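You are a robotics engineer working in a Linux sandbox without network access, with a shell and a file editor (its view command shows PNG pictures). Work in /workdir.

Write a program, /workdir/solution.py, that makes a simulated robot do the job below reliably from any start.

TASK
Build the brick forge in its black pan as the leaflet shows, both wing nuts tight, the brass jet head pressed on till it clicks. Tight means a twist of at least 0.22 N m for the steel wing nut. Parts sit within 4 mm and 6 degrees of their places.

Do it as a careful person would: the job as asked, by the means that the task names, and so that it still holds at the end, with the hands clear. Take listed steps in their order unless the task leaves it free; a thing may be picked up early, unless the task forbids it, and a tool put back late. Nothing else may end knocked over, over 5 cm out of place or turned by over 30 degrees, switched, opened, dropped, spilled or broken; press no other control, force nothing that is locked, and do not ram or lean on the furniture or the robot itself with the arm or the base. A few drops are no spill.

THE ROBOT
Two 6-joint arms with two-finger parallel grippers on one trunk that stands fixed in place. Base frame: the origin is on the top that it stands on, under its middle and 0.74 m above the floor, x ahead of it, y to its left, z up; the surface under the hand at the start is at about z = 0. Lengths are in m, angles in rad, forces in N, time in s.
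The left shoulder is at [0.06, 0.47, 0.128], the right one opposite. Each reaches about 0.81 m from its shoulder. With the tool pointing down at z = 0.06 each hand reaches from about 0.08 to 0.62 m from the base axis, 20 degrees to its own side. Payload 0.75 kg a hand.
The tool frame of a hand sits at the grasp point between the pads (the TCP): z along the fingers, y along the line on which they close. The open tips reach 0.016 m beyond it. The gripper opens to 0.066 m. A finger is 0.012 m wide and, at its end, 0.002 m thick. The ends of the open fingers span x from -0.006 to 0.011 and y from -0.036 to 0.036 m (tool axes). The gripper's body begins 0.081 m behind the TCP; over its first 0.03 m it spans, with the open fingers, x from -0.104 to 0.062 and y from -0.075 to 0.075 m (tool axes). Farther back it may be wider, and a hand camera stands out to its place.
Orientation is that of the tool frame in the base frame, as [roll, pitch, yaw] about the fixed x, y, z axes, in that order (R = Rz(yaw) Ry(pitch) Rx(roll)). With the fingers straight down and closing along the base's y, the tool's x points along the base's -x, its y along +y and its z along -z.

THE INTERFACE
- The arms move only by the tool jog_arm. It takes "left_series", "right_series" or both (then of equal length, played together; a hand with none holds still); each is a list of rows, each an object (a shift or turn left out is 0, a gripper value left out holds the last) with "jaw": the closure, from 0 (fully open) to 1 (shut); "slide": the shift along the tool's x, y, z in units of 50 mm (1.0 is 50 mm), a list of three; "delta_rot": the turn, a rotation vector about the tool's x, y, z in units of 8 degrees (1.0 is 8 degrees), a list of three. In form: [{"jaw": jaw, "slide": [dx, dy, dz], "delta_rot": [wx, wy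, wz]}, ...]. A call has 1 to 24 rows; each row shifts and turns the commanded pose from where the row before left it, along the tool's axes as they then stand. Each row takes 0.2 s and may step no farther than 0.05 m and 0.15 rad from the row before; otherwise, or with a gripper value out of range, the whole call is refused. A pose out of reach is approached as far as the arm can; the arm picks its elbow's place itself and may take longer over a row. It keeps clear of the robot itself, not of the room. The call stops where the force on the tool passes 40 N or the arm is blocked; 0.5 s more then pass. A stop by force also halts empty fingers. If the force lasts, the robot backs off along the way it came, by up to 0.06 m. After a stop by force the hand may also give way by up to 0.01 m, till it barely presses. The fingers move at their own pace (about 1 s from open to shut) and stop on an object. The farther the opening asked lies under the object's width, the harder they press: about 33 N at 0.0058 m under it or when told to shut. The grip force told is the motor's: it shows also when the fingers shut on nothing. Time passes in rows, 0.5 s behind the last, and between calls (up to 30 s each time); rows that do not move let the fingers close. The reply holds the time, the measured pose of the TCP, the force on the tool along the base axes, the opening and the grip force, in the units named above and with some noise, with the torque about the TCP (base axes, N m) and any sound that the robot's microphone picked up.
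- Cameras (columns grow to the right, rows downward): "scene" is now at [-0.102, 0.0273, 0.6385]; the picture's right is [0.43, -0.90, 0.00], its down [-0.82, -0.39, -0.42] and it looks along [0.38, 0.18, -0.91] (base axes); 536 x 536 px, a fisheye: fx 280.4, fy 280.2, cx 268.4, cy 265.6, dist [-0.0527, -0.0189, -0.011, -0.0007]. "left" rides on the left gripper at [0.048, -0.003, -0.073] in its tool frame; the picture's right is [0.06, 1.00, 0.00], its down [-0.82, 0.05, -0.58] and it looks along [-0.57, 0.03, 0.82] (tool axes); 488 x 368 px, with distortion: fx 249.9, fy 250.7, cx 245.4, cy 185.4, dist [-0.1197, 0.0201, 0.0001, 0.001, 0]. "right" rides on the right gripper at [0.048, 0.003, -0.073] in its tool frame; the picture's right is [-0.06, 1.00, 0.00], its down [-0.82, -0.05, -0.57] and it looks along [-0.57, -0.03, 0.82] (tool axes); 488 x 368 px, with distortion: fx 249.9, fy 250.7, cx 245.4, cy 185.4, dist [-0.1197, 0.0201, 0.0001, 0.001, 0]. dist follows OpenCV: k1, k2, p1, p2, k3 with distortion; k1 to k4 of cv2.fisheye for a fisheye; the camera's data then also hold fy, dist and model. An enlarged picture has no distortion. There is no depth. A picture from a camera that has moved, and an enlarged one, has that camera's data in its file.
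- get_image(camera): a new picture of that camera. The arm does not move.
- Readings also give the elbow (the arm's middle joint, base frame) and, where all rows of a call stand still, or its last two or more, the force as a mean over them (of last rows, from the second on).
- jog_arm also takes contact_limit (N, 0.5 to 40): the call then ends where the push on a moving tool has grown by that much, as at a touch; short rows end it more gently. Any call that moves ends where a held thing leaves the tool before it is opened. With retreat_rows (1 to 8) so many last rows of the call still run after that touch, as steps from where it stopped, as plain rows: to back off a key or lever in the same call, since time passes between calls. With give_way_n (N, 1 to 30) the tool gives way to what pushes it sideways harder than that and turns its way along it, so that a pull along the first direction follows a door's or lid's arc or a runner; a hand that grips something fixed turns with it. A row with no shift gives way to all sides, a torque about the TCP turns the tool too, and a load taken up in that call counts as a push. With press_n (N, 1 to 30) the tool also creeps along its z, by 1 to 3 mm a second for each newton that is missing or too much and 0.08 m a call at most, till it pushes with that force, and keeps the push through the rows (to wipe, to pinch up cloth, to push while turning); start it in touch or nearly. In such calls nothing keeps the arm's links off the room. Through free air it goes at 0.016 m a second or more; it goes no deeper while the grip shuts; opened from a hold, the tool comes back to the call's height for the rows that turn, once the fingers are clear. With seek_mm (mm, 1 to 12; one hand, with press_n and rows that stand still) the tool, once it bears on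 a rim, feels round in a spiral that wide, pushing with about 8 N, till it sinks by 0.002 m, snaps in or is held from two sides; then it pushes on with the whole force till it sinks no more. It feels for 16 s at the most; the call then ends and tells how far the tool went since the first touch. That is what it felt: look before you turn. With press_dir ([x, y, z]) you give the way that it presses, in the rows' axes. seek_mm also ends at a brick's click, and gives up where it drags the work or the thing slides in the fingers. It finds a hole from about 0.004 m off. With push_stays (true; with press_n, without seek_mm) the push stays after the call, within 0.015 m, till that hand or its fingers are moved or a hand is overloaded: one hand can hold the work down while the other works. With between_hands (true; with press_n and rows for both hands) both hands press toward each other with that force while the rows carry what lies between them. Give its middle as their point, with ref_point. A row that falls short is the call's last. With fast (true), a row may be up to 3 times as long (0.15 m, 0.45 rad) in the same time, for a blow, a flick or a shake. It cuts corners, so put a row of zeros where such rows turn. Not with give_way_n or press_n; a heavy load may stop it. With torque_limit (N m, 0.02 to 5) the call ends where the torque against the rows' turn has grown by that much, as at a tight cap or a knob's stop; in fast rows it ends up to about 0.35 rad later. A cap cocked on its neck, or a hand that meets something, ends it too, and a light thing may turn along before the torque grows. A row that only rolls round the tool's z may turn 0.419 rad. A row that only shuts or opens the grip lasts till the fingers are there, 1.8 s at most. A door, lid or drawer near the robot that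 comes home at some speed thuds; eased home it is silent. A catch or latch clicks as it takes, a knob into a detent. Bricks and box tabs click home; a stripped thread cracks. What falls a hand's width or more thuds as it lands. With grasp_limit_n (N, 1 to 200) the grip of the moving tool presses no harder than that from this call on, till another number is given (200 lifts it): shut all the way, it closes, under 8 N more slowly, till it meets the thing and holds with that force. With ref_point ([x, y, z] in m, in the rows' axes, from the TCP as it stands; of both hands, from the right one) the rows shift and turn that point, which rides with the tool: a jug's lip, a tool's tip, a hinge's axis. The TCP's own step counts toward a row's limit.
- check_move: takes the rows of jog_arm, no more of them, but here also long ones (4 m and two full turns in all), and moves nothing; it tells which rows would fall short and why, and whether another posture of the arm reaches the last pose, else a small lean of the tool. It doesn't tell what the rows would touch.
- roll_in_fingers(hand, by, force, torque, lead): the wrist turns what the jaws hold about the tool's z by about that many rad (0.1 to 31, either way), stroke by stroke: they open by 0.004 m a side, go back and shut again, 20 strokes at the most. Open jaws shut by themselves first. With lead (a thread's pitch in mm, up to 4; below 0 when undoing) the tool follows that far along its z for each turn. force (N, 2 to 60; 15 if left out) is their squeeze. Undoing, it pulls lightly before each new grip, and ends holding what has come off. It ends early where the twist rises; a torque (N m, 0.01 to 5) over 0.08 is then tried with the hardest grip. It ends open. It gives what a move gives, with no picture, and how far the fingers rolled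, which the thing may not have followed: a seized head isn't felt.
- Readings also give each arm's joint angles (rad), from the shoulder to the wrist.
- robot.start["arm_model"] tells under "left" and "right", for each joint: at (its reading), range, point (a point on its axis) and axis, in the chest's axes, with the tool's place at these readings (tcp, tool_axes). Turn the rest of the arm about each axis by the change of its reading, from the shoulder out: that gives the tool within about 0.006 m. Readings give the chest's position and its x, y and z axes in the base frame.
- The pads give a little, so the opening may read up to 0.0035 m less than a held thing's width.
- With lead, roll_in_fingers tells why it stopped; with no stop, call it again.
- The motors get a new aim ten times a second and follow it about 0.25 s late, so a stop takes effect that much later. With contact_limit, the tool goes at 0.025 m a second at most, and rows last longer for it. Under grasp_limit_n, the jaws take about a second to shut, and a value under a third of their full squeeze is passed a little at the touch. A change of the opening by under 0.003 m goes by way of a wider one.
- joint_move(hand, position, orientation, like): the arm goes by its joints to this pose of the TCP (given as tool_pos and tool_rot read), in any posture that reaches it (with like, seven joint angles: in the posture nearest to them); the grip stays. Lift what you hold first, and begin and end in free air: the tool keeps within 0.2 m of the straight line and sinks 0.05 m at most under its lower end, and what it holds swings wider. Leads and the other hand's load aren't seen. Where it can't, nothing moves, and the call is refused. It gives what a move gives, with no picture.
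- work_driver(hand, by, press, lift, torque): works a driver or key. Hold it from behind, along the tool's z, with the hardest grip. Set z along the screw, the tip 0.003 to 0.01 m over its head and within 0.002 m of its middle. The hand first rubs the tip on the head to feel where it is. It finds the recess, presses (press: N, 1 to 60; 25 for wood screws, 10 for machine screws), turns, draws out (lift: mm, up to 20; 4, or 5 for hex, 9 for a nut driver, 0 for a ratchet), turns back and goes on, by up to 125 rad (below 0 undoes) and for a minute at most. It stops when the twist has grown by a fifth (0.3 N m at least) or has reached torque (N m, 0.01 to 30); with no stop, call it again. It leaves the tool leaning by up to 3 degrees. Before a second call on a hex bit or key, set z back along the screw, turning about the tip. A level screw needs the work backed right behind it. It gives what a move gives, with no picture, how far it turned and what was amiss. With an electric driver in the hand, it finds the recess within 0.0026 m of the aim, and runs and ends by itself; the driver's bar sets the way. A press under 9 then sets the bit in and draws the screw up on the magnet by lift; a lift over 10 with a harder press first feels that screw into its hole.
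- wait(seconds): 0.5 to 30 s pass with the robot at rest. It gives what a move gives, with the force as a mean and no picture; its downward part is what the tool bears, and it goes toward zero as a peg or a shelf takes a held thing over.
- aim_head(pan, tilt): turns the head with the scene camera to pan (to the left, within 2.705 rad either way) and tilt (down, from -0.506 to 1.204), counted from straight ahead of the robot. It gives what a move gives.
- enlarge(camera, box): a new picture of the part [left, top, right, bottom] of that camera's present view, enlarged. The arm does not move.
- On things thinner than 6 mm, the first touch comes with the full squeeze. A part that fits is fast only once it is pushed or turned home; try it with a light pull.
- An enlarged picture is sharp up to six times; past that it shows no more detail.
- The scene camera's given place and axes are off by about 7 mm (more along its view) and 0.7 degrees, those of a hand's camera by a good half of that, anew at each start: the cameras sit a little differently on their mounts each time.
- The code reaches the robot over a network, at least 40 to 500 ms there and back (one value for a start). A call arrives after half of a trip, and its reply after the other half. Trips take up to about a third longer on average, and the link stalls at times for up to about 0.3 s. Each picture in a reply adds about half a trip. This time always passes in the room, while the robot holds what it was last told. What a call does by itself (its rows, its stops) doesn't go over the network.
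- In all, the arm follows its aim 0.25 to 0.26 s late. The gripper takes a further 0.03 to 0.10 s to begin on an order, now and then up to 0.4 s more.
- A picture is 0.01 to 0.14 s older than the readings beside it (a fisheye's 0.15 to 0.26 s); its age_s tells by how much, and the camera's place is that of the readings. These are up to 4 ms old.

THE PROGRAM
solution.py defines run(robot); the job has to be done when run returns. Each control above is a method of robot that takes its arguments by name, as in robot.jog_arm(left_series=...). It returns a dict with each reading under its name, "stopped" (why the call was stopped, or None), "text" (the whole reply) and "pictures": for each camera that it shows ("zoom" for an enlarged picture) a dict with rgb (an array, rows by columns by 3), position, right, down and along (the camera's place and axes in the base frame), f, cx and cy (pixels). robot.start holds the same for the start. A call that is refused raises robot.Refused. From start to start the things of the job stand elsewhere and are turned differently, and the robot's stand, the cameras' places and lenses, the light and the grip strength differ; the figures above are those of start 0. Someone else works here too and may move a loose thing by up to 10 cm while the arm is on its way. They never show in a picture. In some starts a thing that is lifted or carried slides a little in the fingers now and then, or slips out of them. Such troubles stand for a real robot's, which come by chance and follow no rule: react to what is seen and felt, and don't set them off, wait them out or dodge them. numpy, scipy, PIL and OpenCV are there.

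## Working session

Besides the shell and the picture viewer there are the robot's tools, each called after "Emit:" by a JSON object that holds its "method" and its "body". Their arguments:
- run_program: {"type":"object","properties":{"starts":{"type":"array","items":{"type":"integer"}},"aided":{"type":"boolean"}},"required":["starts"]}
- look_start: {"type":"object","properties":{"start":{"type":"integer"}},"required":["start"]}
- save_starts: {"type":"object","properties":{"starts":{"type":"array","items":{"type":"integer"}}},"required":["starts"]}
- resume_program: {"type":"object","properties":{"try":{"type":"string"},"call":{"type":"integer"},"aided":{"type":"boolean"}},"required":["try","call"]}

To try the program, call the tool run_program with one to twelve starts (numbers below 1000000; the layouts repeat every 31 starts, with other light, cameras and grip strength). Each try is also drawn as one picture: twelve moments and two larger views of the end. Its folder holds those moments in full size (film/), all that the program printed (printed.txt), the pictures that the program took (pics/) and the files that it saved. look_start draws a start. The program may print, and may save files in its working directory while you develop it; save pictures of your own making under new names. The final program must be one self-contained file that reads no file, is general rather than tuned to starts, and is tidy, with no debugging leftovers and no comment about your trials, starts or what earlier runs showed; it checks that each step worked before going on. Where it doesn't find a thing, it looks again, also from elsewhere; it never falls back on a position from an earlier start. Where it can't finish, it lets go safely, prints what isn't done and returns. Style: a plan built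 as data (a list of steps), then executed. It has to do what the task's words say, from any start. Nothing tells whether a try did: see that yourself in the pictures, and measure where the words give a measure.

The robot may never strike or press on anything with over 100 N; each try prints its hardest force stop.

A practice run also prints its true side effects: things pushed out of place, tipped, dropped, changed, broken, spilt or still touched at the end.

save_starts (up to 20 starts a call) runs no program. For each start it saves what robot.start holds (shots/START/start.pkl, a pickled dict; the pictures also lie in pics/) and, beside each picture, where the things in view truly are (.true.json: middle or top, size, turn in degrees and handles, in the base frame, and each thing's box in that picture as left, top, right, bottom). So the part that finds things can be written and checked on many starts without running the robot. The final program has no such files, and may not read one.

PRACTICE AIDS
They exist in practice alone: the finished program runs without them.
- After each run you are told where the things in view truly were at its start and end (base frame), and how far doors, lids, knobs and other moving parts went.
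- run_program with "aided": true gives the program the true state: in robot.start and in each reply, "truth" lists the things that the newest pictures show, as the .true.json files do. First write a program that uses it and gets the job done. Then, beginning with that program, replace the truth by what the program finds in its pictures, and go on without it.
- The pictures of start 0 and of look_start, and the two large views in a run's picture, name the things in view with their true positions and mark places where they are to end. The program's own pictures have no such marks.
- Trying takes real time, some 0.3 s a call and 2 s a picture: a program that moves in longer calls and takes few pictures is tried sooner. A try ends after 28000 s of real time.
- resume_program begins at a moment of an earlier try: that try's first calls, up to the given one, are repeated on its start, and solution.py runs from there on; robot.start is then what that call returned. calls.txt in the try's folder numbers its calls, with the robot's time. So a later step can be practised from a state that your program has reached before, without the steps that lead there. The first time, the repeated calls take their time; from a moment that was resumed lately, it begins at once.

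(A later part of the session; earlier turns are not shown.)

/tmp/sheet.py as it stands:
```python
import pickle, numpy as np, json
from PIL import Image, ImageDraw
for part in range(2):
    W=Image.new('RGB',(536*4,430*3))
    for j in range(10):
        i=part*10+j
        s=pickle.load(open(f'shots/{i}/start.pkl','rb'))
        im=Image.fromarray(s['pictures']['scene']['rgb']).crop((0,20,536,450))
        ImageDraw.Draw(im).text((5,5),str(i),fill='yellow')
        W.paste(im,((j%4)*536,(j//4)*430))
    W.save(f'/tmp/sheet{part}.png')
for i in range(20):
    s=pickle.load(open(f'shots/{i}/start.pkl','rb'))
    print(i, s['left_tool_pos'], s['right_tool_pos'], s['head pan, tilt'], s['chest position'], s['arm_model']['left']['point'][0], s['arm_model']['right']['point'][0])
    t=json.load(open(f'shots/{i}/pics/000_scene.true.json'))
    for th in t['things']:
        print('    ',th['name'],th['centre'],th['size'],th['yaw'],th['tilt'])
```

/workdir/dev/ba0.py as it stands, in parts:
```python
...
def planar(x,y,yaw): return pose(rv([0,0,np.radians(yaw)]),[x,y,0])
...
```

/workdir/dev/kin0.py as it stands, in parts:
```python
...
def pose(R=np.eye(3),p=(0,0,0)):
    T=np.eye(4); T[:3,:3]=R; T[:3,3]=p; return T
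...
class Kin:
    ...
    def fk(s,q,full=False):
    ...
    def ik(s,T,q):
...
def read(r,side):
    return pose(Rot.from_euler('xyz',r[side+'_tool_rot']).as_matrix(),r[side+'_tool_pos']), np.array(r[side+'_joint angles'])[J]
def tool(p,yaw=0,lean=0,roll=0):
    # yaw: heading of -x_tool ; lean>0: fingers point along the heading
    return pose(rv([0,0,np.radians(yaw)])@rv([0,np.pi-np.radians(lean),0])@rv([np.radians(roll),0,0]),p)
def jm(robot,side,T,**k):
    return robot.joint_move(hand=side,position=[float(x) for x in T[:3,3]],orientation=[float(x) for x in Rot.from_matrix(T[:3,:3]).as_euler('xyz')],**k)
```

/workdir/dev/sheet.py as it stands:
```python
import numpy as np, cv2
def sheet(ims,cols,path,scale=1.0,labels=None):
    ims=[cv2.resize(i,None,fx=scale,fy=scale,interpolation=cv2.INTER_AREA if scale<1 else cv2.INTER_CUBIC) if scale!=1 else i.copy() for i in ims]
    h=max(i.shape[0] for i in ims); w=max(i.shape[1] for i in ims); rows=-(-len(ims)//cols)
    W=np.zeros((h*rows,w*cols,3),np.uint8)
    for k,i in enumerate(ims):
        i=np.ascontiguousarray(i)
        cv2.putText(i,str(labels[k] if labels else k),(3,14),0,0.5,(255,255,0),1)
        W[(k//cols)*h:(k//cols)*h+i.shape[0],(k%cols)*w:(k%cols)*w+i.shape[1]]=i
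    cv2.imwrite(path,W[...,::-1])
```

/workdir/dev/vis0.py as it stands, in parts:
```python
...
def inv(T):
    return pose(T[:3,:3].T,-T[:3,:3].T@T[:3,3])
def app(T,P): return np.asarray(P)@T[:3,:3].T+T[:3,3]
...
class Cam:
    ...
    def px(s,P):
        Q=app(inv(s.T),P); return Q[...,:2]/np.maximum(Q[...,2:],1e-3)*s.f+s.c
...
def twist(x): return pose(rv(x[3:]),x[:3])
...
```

View /tmp/a.png

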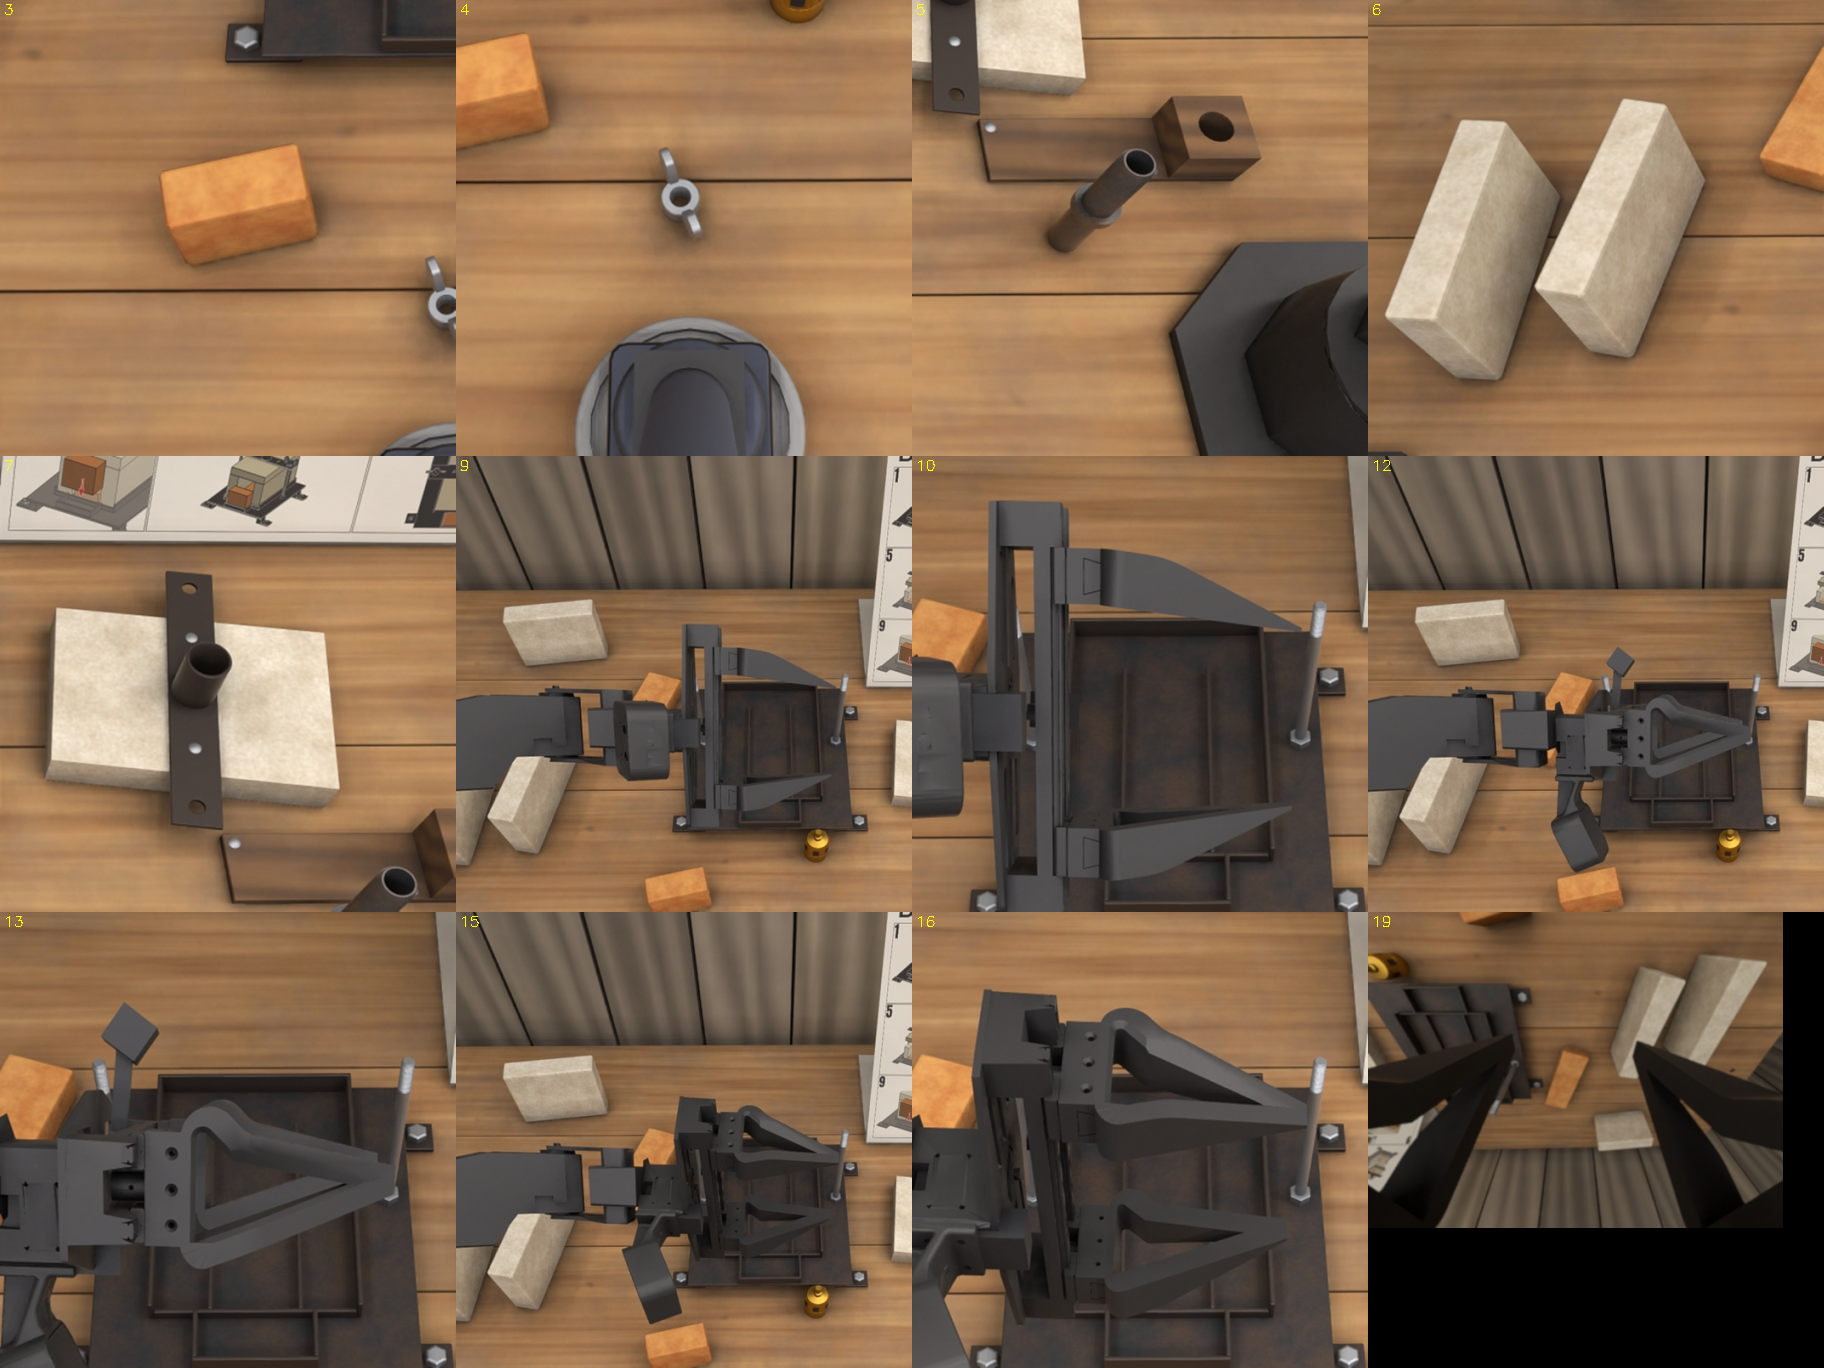

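View /tmp/b.png

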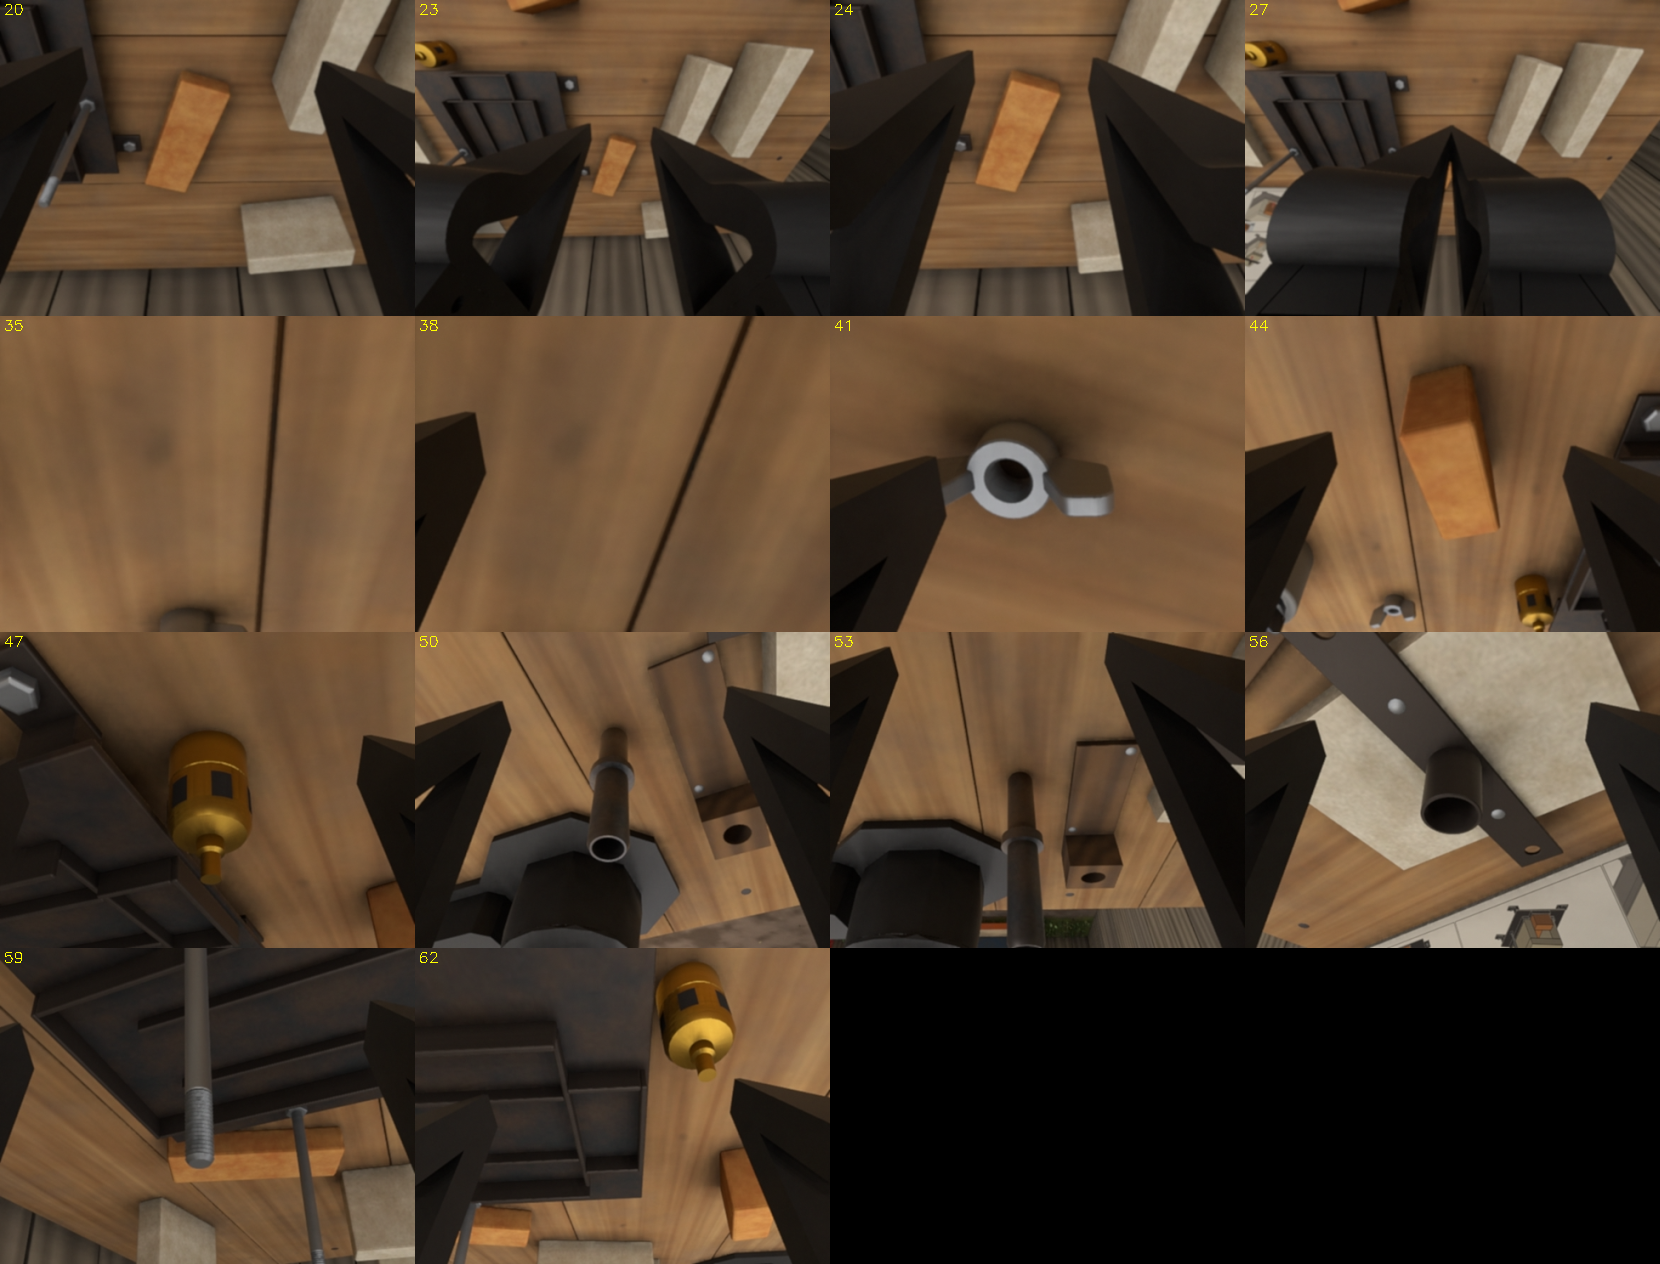

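```bash
cd /workdir/dev; cat > grid.py <<'EOF'
from ba0 import *
def plane_view(c,T,ax,ur,vr,res=0.00025,g=0.01):
    u=np.arange(ur[0],ur[1],res); v=np.arange(vr[1],vr[0],-res); U,V=np.meshgrid(u,v)
    P=ax[0]+U[...,None]*ax[1]+V[...,None]*ax[2]; m=c.px(app(T,P)).astype('f4')
    im=cv2.remap(c.rgb,m[...,0],m[...,1],cv2.INTER_CUBIC); im=(255*(im/255.)**0.7).astype(np.uint8); o=im.copy()
    for a in np.arange(np.ceil(ur[0]/g)*g,ur[1],g):
        x=int(round((a-ur[0])/res)); cv2.line(o,(x,0),(x,len(v)),(0,255,255),1); cv2.putText(im,'%d'%round(a*1e3),(x+1,len(v)-3),0,0.4,(255,255,0),1)
    for a in np.arange(np.ceil(vr[0]/g)*g,vr[1],g):
        y=int(round((vr[1]-a)/res)); cv2.line(o,(0,y),(len(u),y),(0,255,255),1); cv2.putText(im,'%d'%round(a*1e3),(1,y-1),0,0.4,(255,255,0),1)
    return cv2.addWeighted(im,.75,o,.25,0)
X,Y,Z=np.eye(3); O=np.zeros(3)
EOF
python3 - <<'EOF'
from grid import *
log=pickle.load(open('/workdir/runs/006_start0/log.pkl','rb'))
out,Ts,P,Tsc,fs,bias=pickle.load(open('/tmp/ba1.pkl','rb'))
K=Kin(log[0]['r'],'left'); offs=np.radians([1.23,.12,-.22,-1.88,-.67,-1.47])
def sc(i):
    c=Cam(log[i]['r']['pictures']['zoom'],Tsc); c.f*=1+fs[0]; return c
def T(i):
    Tt,q=read(log[i]['r'],'left'); return K.fk(K.ik(Tt,q)+offs)
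print([log[i]['r']['left_opening'] for i in (8,17,21,25,29)])
print(app(inv(T(8)),Tsc[:3,3]),app(inv(T(11)),Tsc[:3,3]))
a=plane_view(sc(10),T(8),(O,Z,Y),(-.11,.03),(-.085,.085),.0002)
b=plane_view(sc(13),T(11),(.04*Y*np.sign(app(inv(T(11)),Tsc[:3,3])[1]),Z,X),(-.11,.03),(-.085,.085),.0002)
c=plane_view(sc(9),T(8),(O,Z,Y),(-.26,.03),(-.12,.12),.0004,.02)
d=plane_view(sc(12),T(11),(O,Z,X),(-.26,.03),(-.12,.12),.0004,.02)
sheet([a,b,c,d],2,'/tmp/a.png')
EOF
```

```text
[0.0663, 0.0663, 0.0331, 0.0, 0.0661]
[-0.46525103  0.03795512 -0.02465766] [ 0.03569742  0.46591889 -0.02347174]
```

View /tmp/a.png

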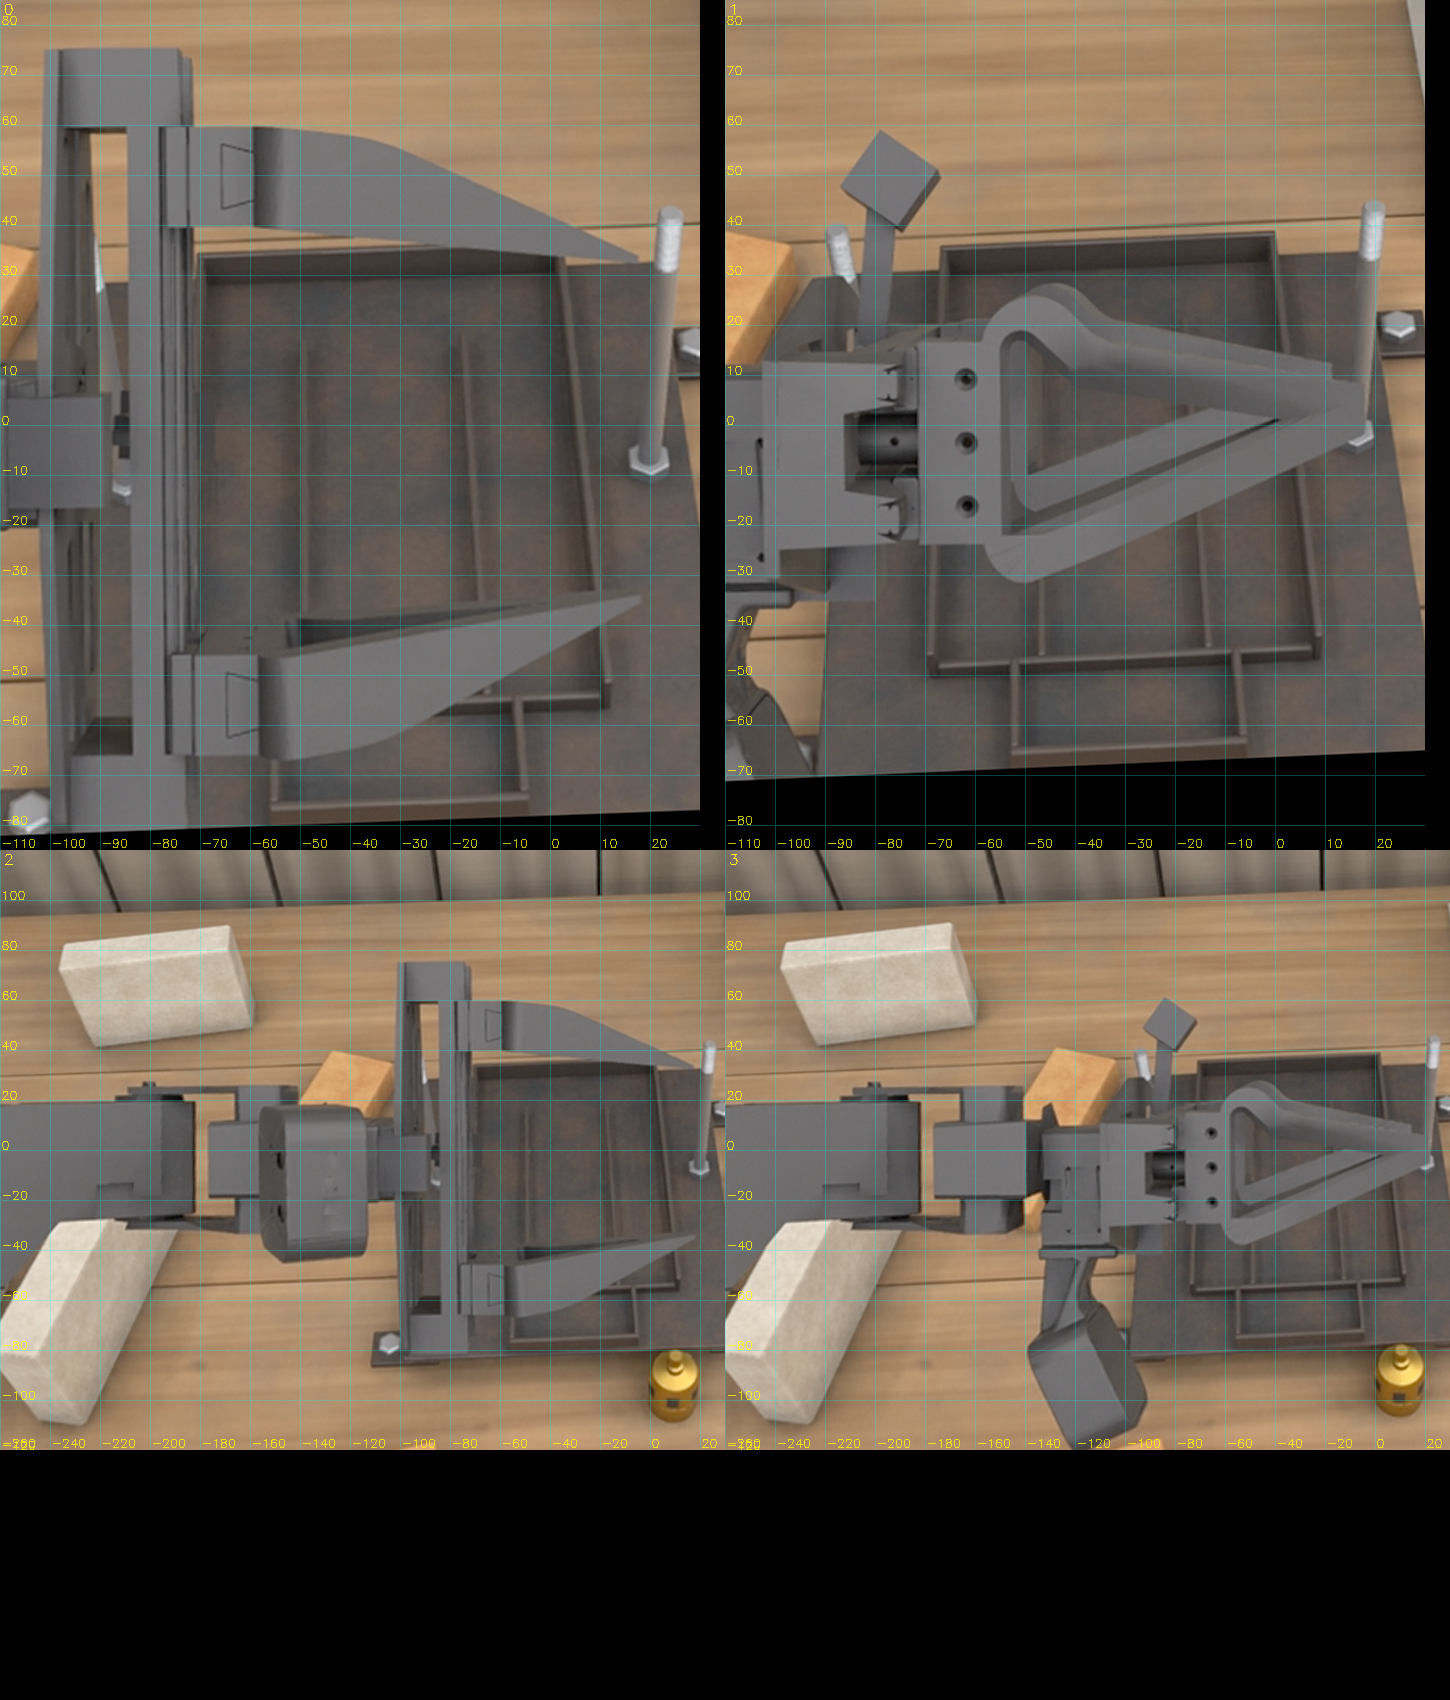

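```bash
cd /workdir/dev; cat > g2.py <<'EOF'
from grid import *
log=pickle.load(open('/workdir/runs/006_start0/log.pkl','rb'))
out,Ts,P,Tsc,fs,bias=pickle.load(open('/tmp/ba1.pkl','rb'))
CAL={'left':(np.radians([1.23,.12,-.22,-1.88,-.67,-1.47]),np.r_[.00204,-.0026,.0007,np.radians([-.42,-.33,-.21])]),'right':(np.radians([-.2,.62,-.27,-.36,1.13,-1.44]),np.r_[.00207,.00173,.00418,np.radians([.14,.27,.14])])}
def sc(i):
    c=Cam(log[i]['r']['pictures']['zoom'],Tsc); c.f*=1+fs[0]; return c
def hc(i):
    side=log[i]['side']; K=Kin(log[0]['r'],side); j=max(k for k in range(i) if log[k]['tag']=='move'); Tt,q=read(log[j]['r'],side)
    c=Cam(list(log[i]['r']['pictures'].values())[0]); M=inv(Tt)@c.T0; c.T=K.fk(K.ik(Tt,q)+CAL[side][0])@M@twist(CAL[side][1]); return c
def side_view(c,p,ur,vr,res,g,yaw=None):
    d=np.array([*p,0])-c.T[:3,3]; a=np.arctan2(d[1],d[0])-np.pi/2 if yaw is None else np.radians(yaw)
    return plane_view(c,pose(rv([0,0,a]),[*p,0]),(O,X,Z),ur,vr,res,g)
if __name__=='__main__':
  ims=[side_view(hc(41),(.027,.262),(-.03,.03),(-.015,.045),.0001,.005,-72),
     plane_view(sc(4),planar(.117,.005,21),(.014*Z,X,Y),(-.03,.03),(-.03,.03),.0001,.005),
     side_view(hc(47),(.233,-.058),(-.035,.035),(-.015,.065),.000133,.005),
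     side_view(hc(53),(.168,-.312),(-.06,.06),(-.01,.125),.000225,.01),
     side_view(hc(59),(.3865,-.0892),(-.03,.03),(.11,.17),.0001,.005),
     side_view(hc(44),(.165,.109),(-.04,.04),(-.03,.06),.00015,.01,13)]
  sheet(ims,3,'/tmp/a.png')
EOF
python3 g2.py
```

```text
(no output)
```

View /tmp/a.png

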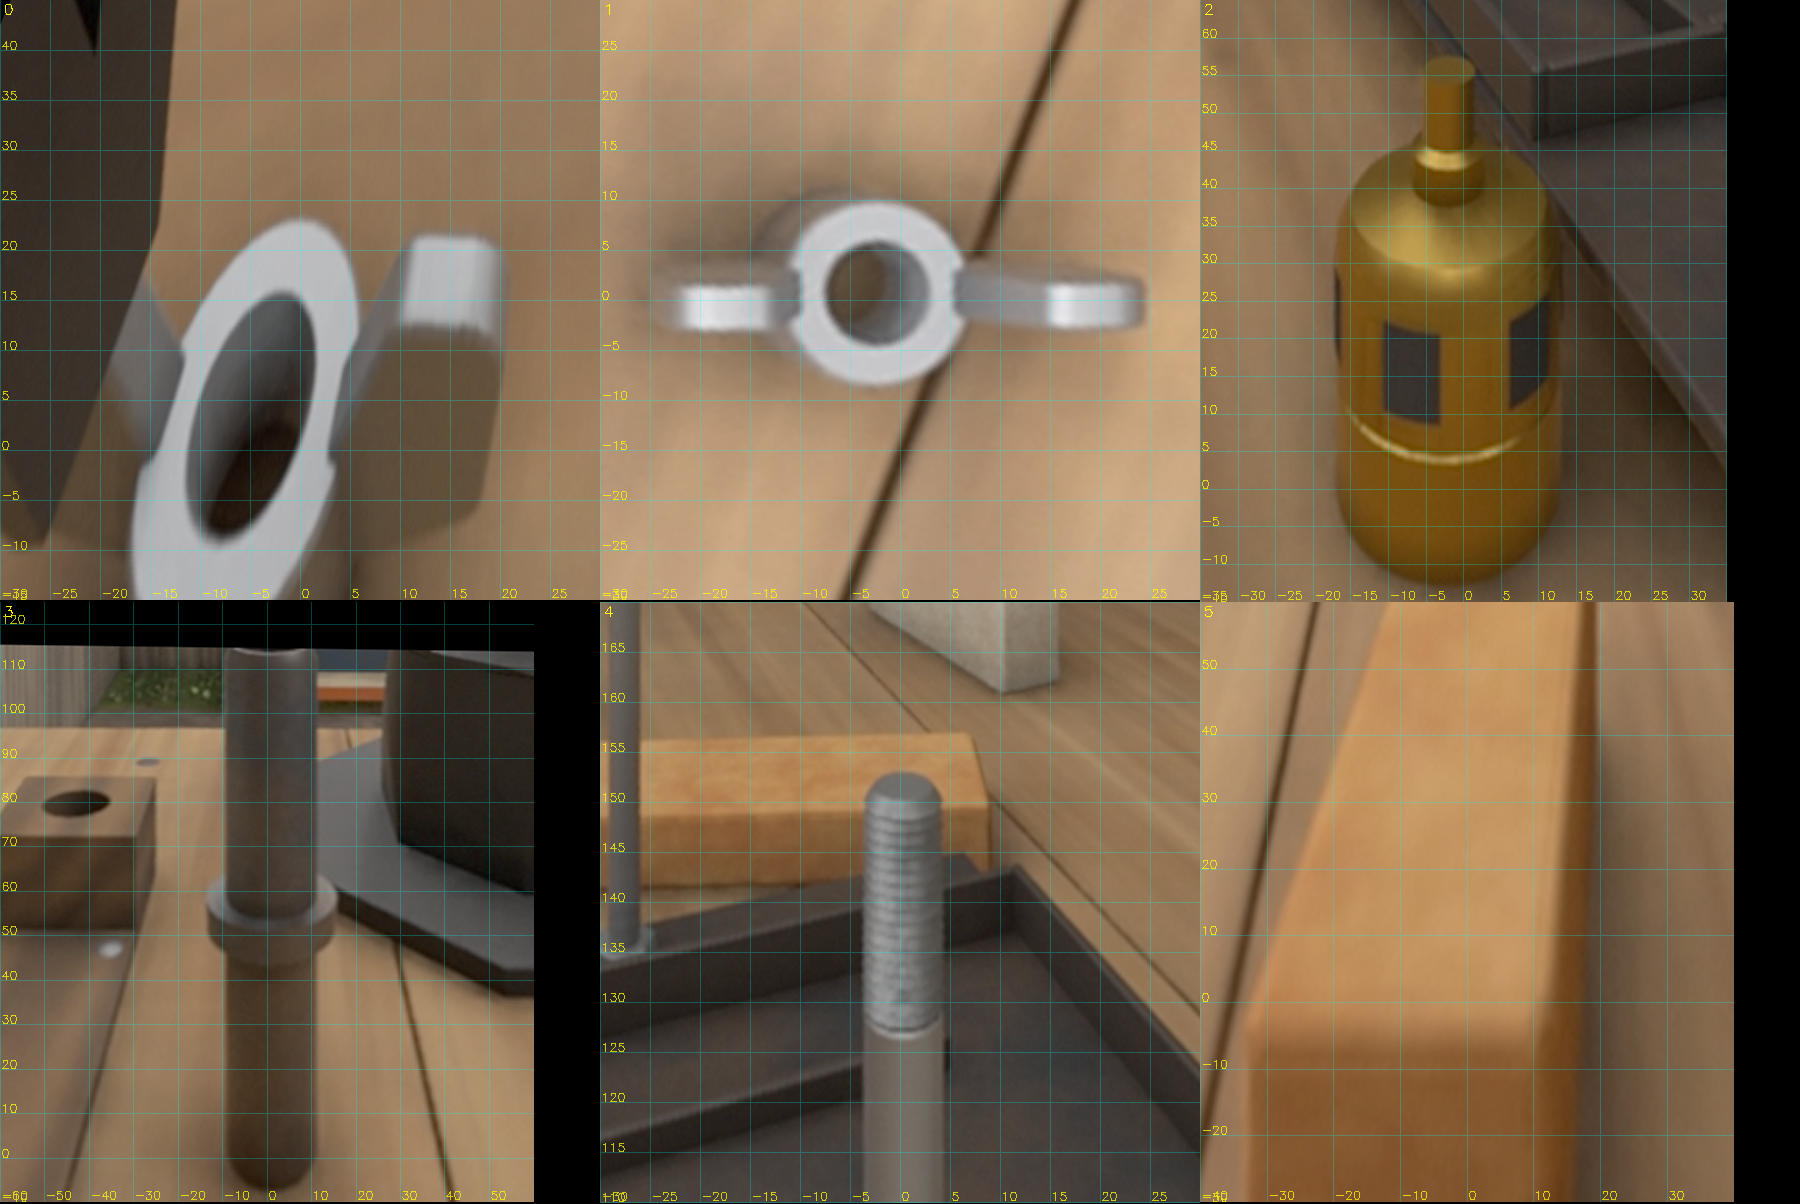

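```bash
cd /workdir; cat > solution.py <<'EOF'
import sys,time; sys.path.insert(0,'/workdir/dev')
from kin0 import *
def inv(T): return pose(T[:3,:3].T,-T[:3,:3].T@T[:3,3])
def run(robot):
    log=[]; t0=time.time()
    def rec(tag,r,**k):
        log.append(dict(tag=tag,r=r,**k)); return r
    rec('start',robot.start)
    jm(robot,'left',tool([0.2,0.70,0.3],60)); jm(robot,'right',tool([0.2,-0.70,0.3],-60))
    rec('head',robot.aim_head(pan=0,tilt=1.1))
    rec('pic',robot.get_image(camera='scene'))
    for b in ([70,120,240,290],[183,120,353,290],[296,120,466,290],[110,200,290,380],[246,200,426,380]):
        rec('pic',robot.enlarge(camera='scene',box=b))
    K=Kin(robot.start,'left'); T=tool([0.35,0.03,0.2],0,25)
    r=jm(robot,'left',T); q0=K.ik(T,read(r,'left')[1]); Tc=T
    w=np.radians([.3,1.6,1.0,.4,.6,.6])
    for a in (-2,-2,-1.5,-1,-.5,0,0,.5,0,-.5,-1,-1.5,1,1,1):
        Tn=K.fk(q0+a*w); D=inv(Tc)@Tn; Tc=Tn
        r=robot.jog_arm(left_series=[dict(slide=list(D[:3,3]/.05),delta_rot=list(np.degrees(Rot.from_matrix(D[:3,:3]).as_rotvec())/8))])
        Tm,q=read(r,'left'); q=K.ik(Tm,q)
        print(r['time_s'],a,'q',np.round(np.degrees(q-q0),2),'lag',np.round(np.degrees(q0+a*w-q),2),r['left_contact_force'])
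    r=robot.wait(seconds=5); Tm,q=read(r,'left'); q=K.ik(Tm,q); print(r['time_s'],a,'q',np.round(np.degrees(q-q0),2))
    print(t0,time.time())
    pickle.dump(log,open('log.pkl','wb'))
EOF
```

```text
(no output)
```

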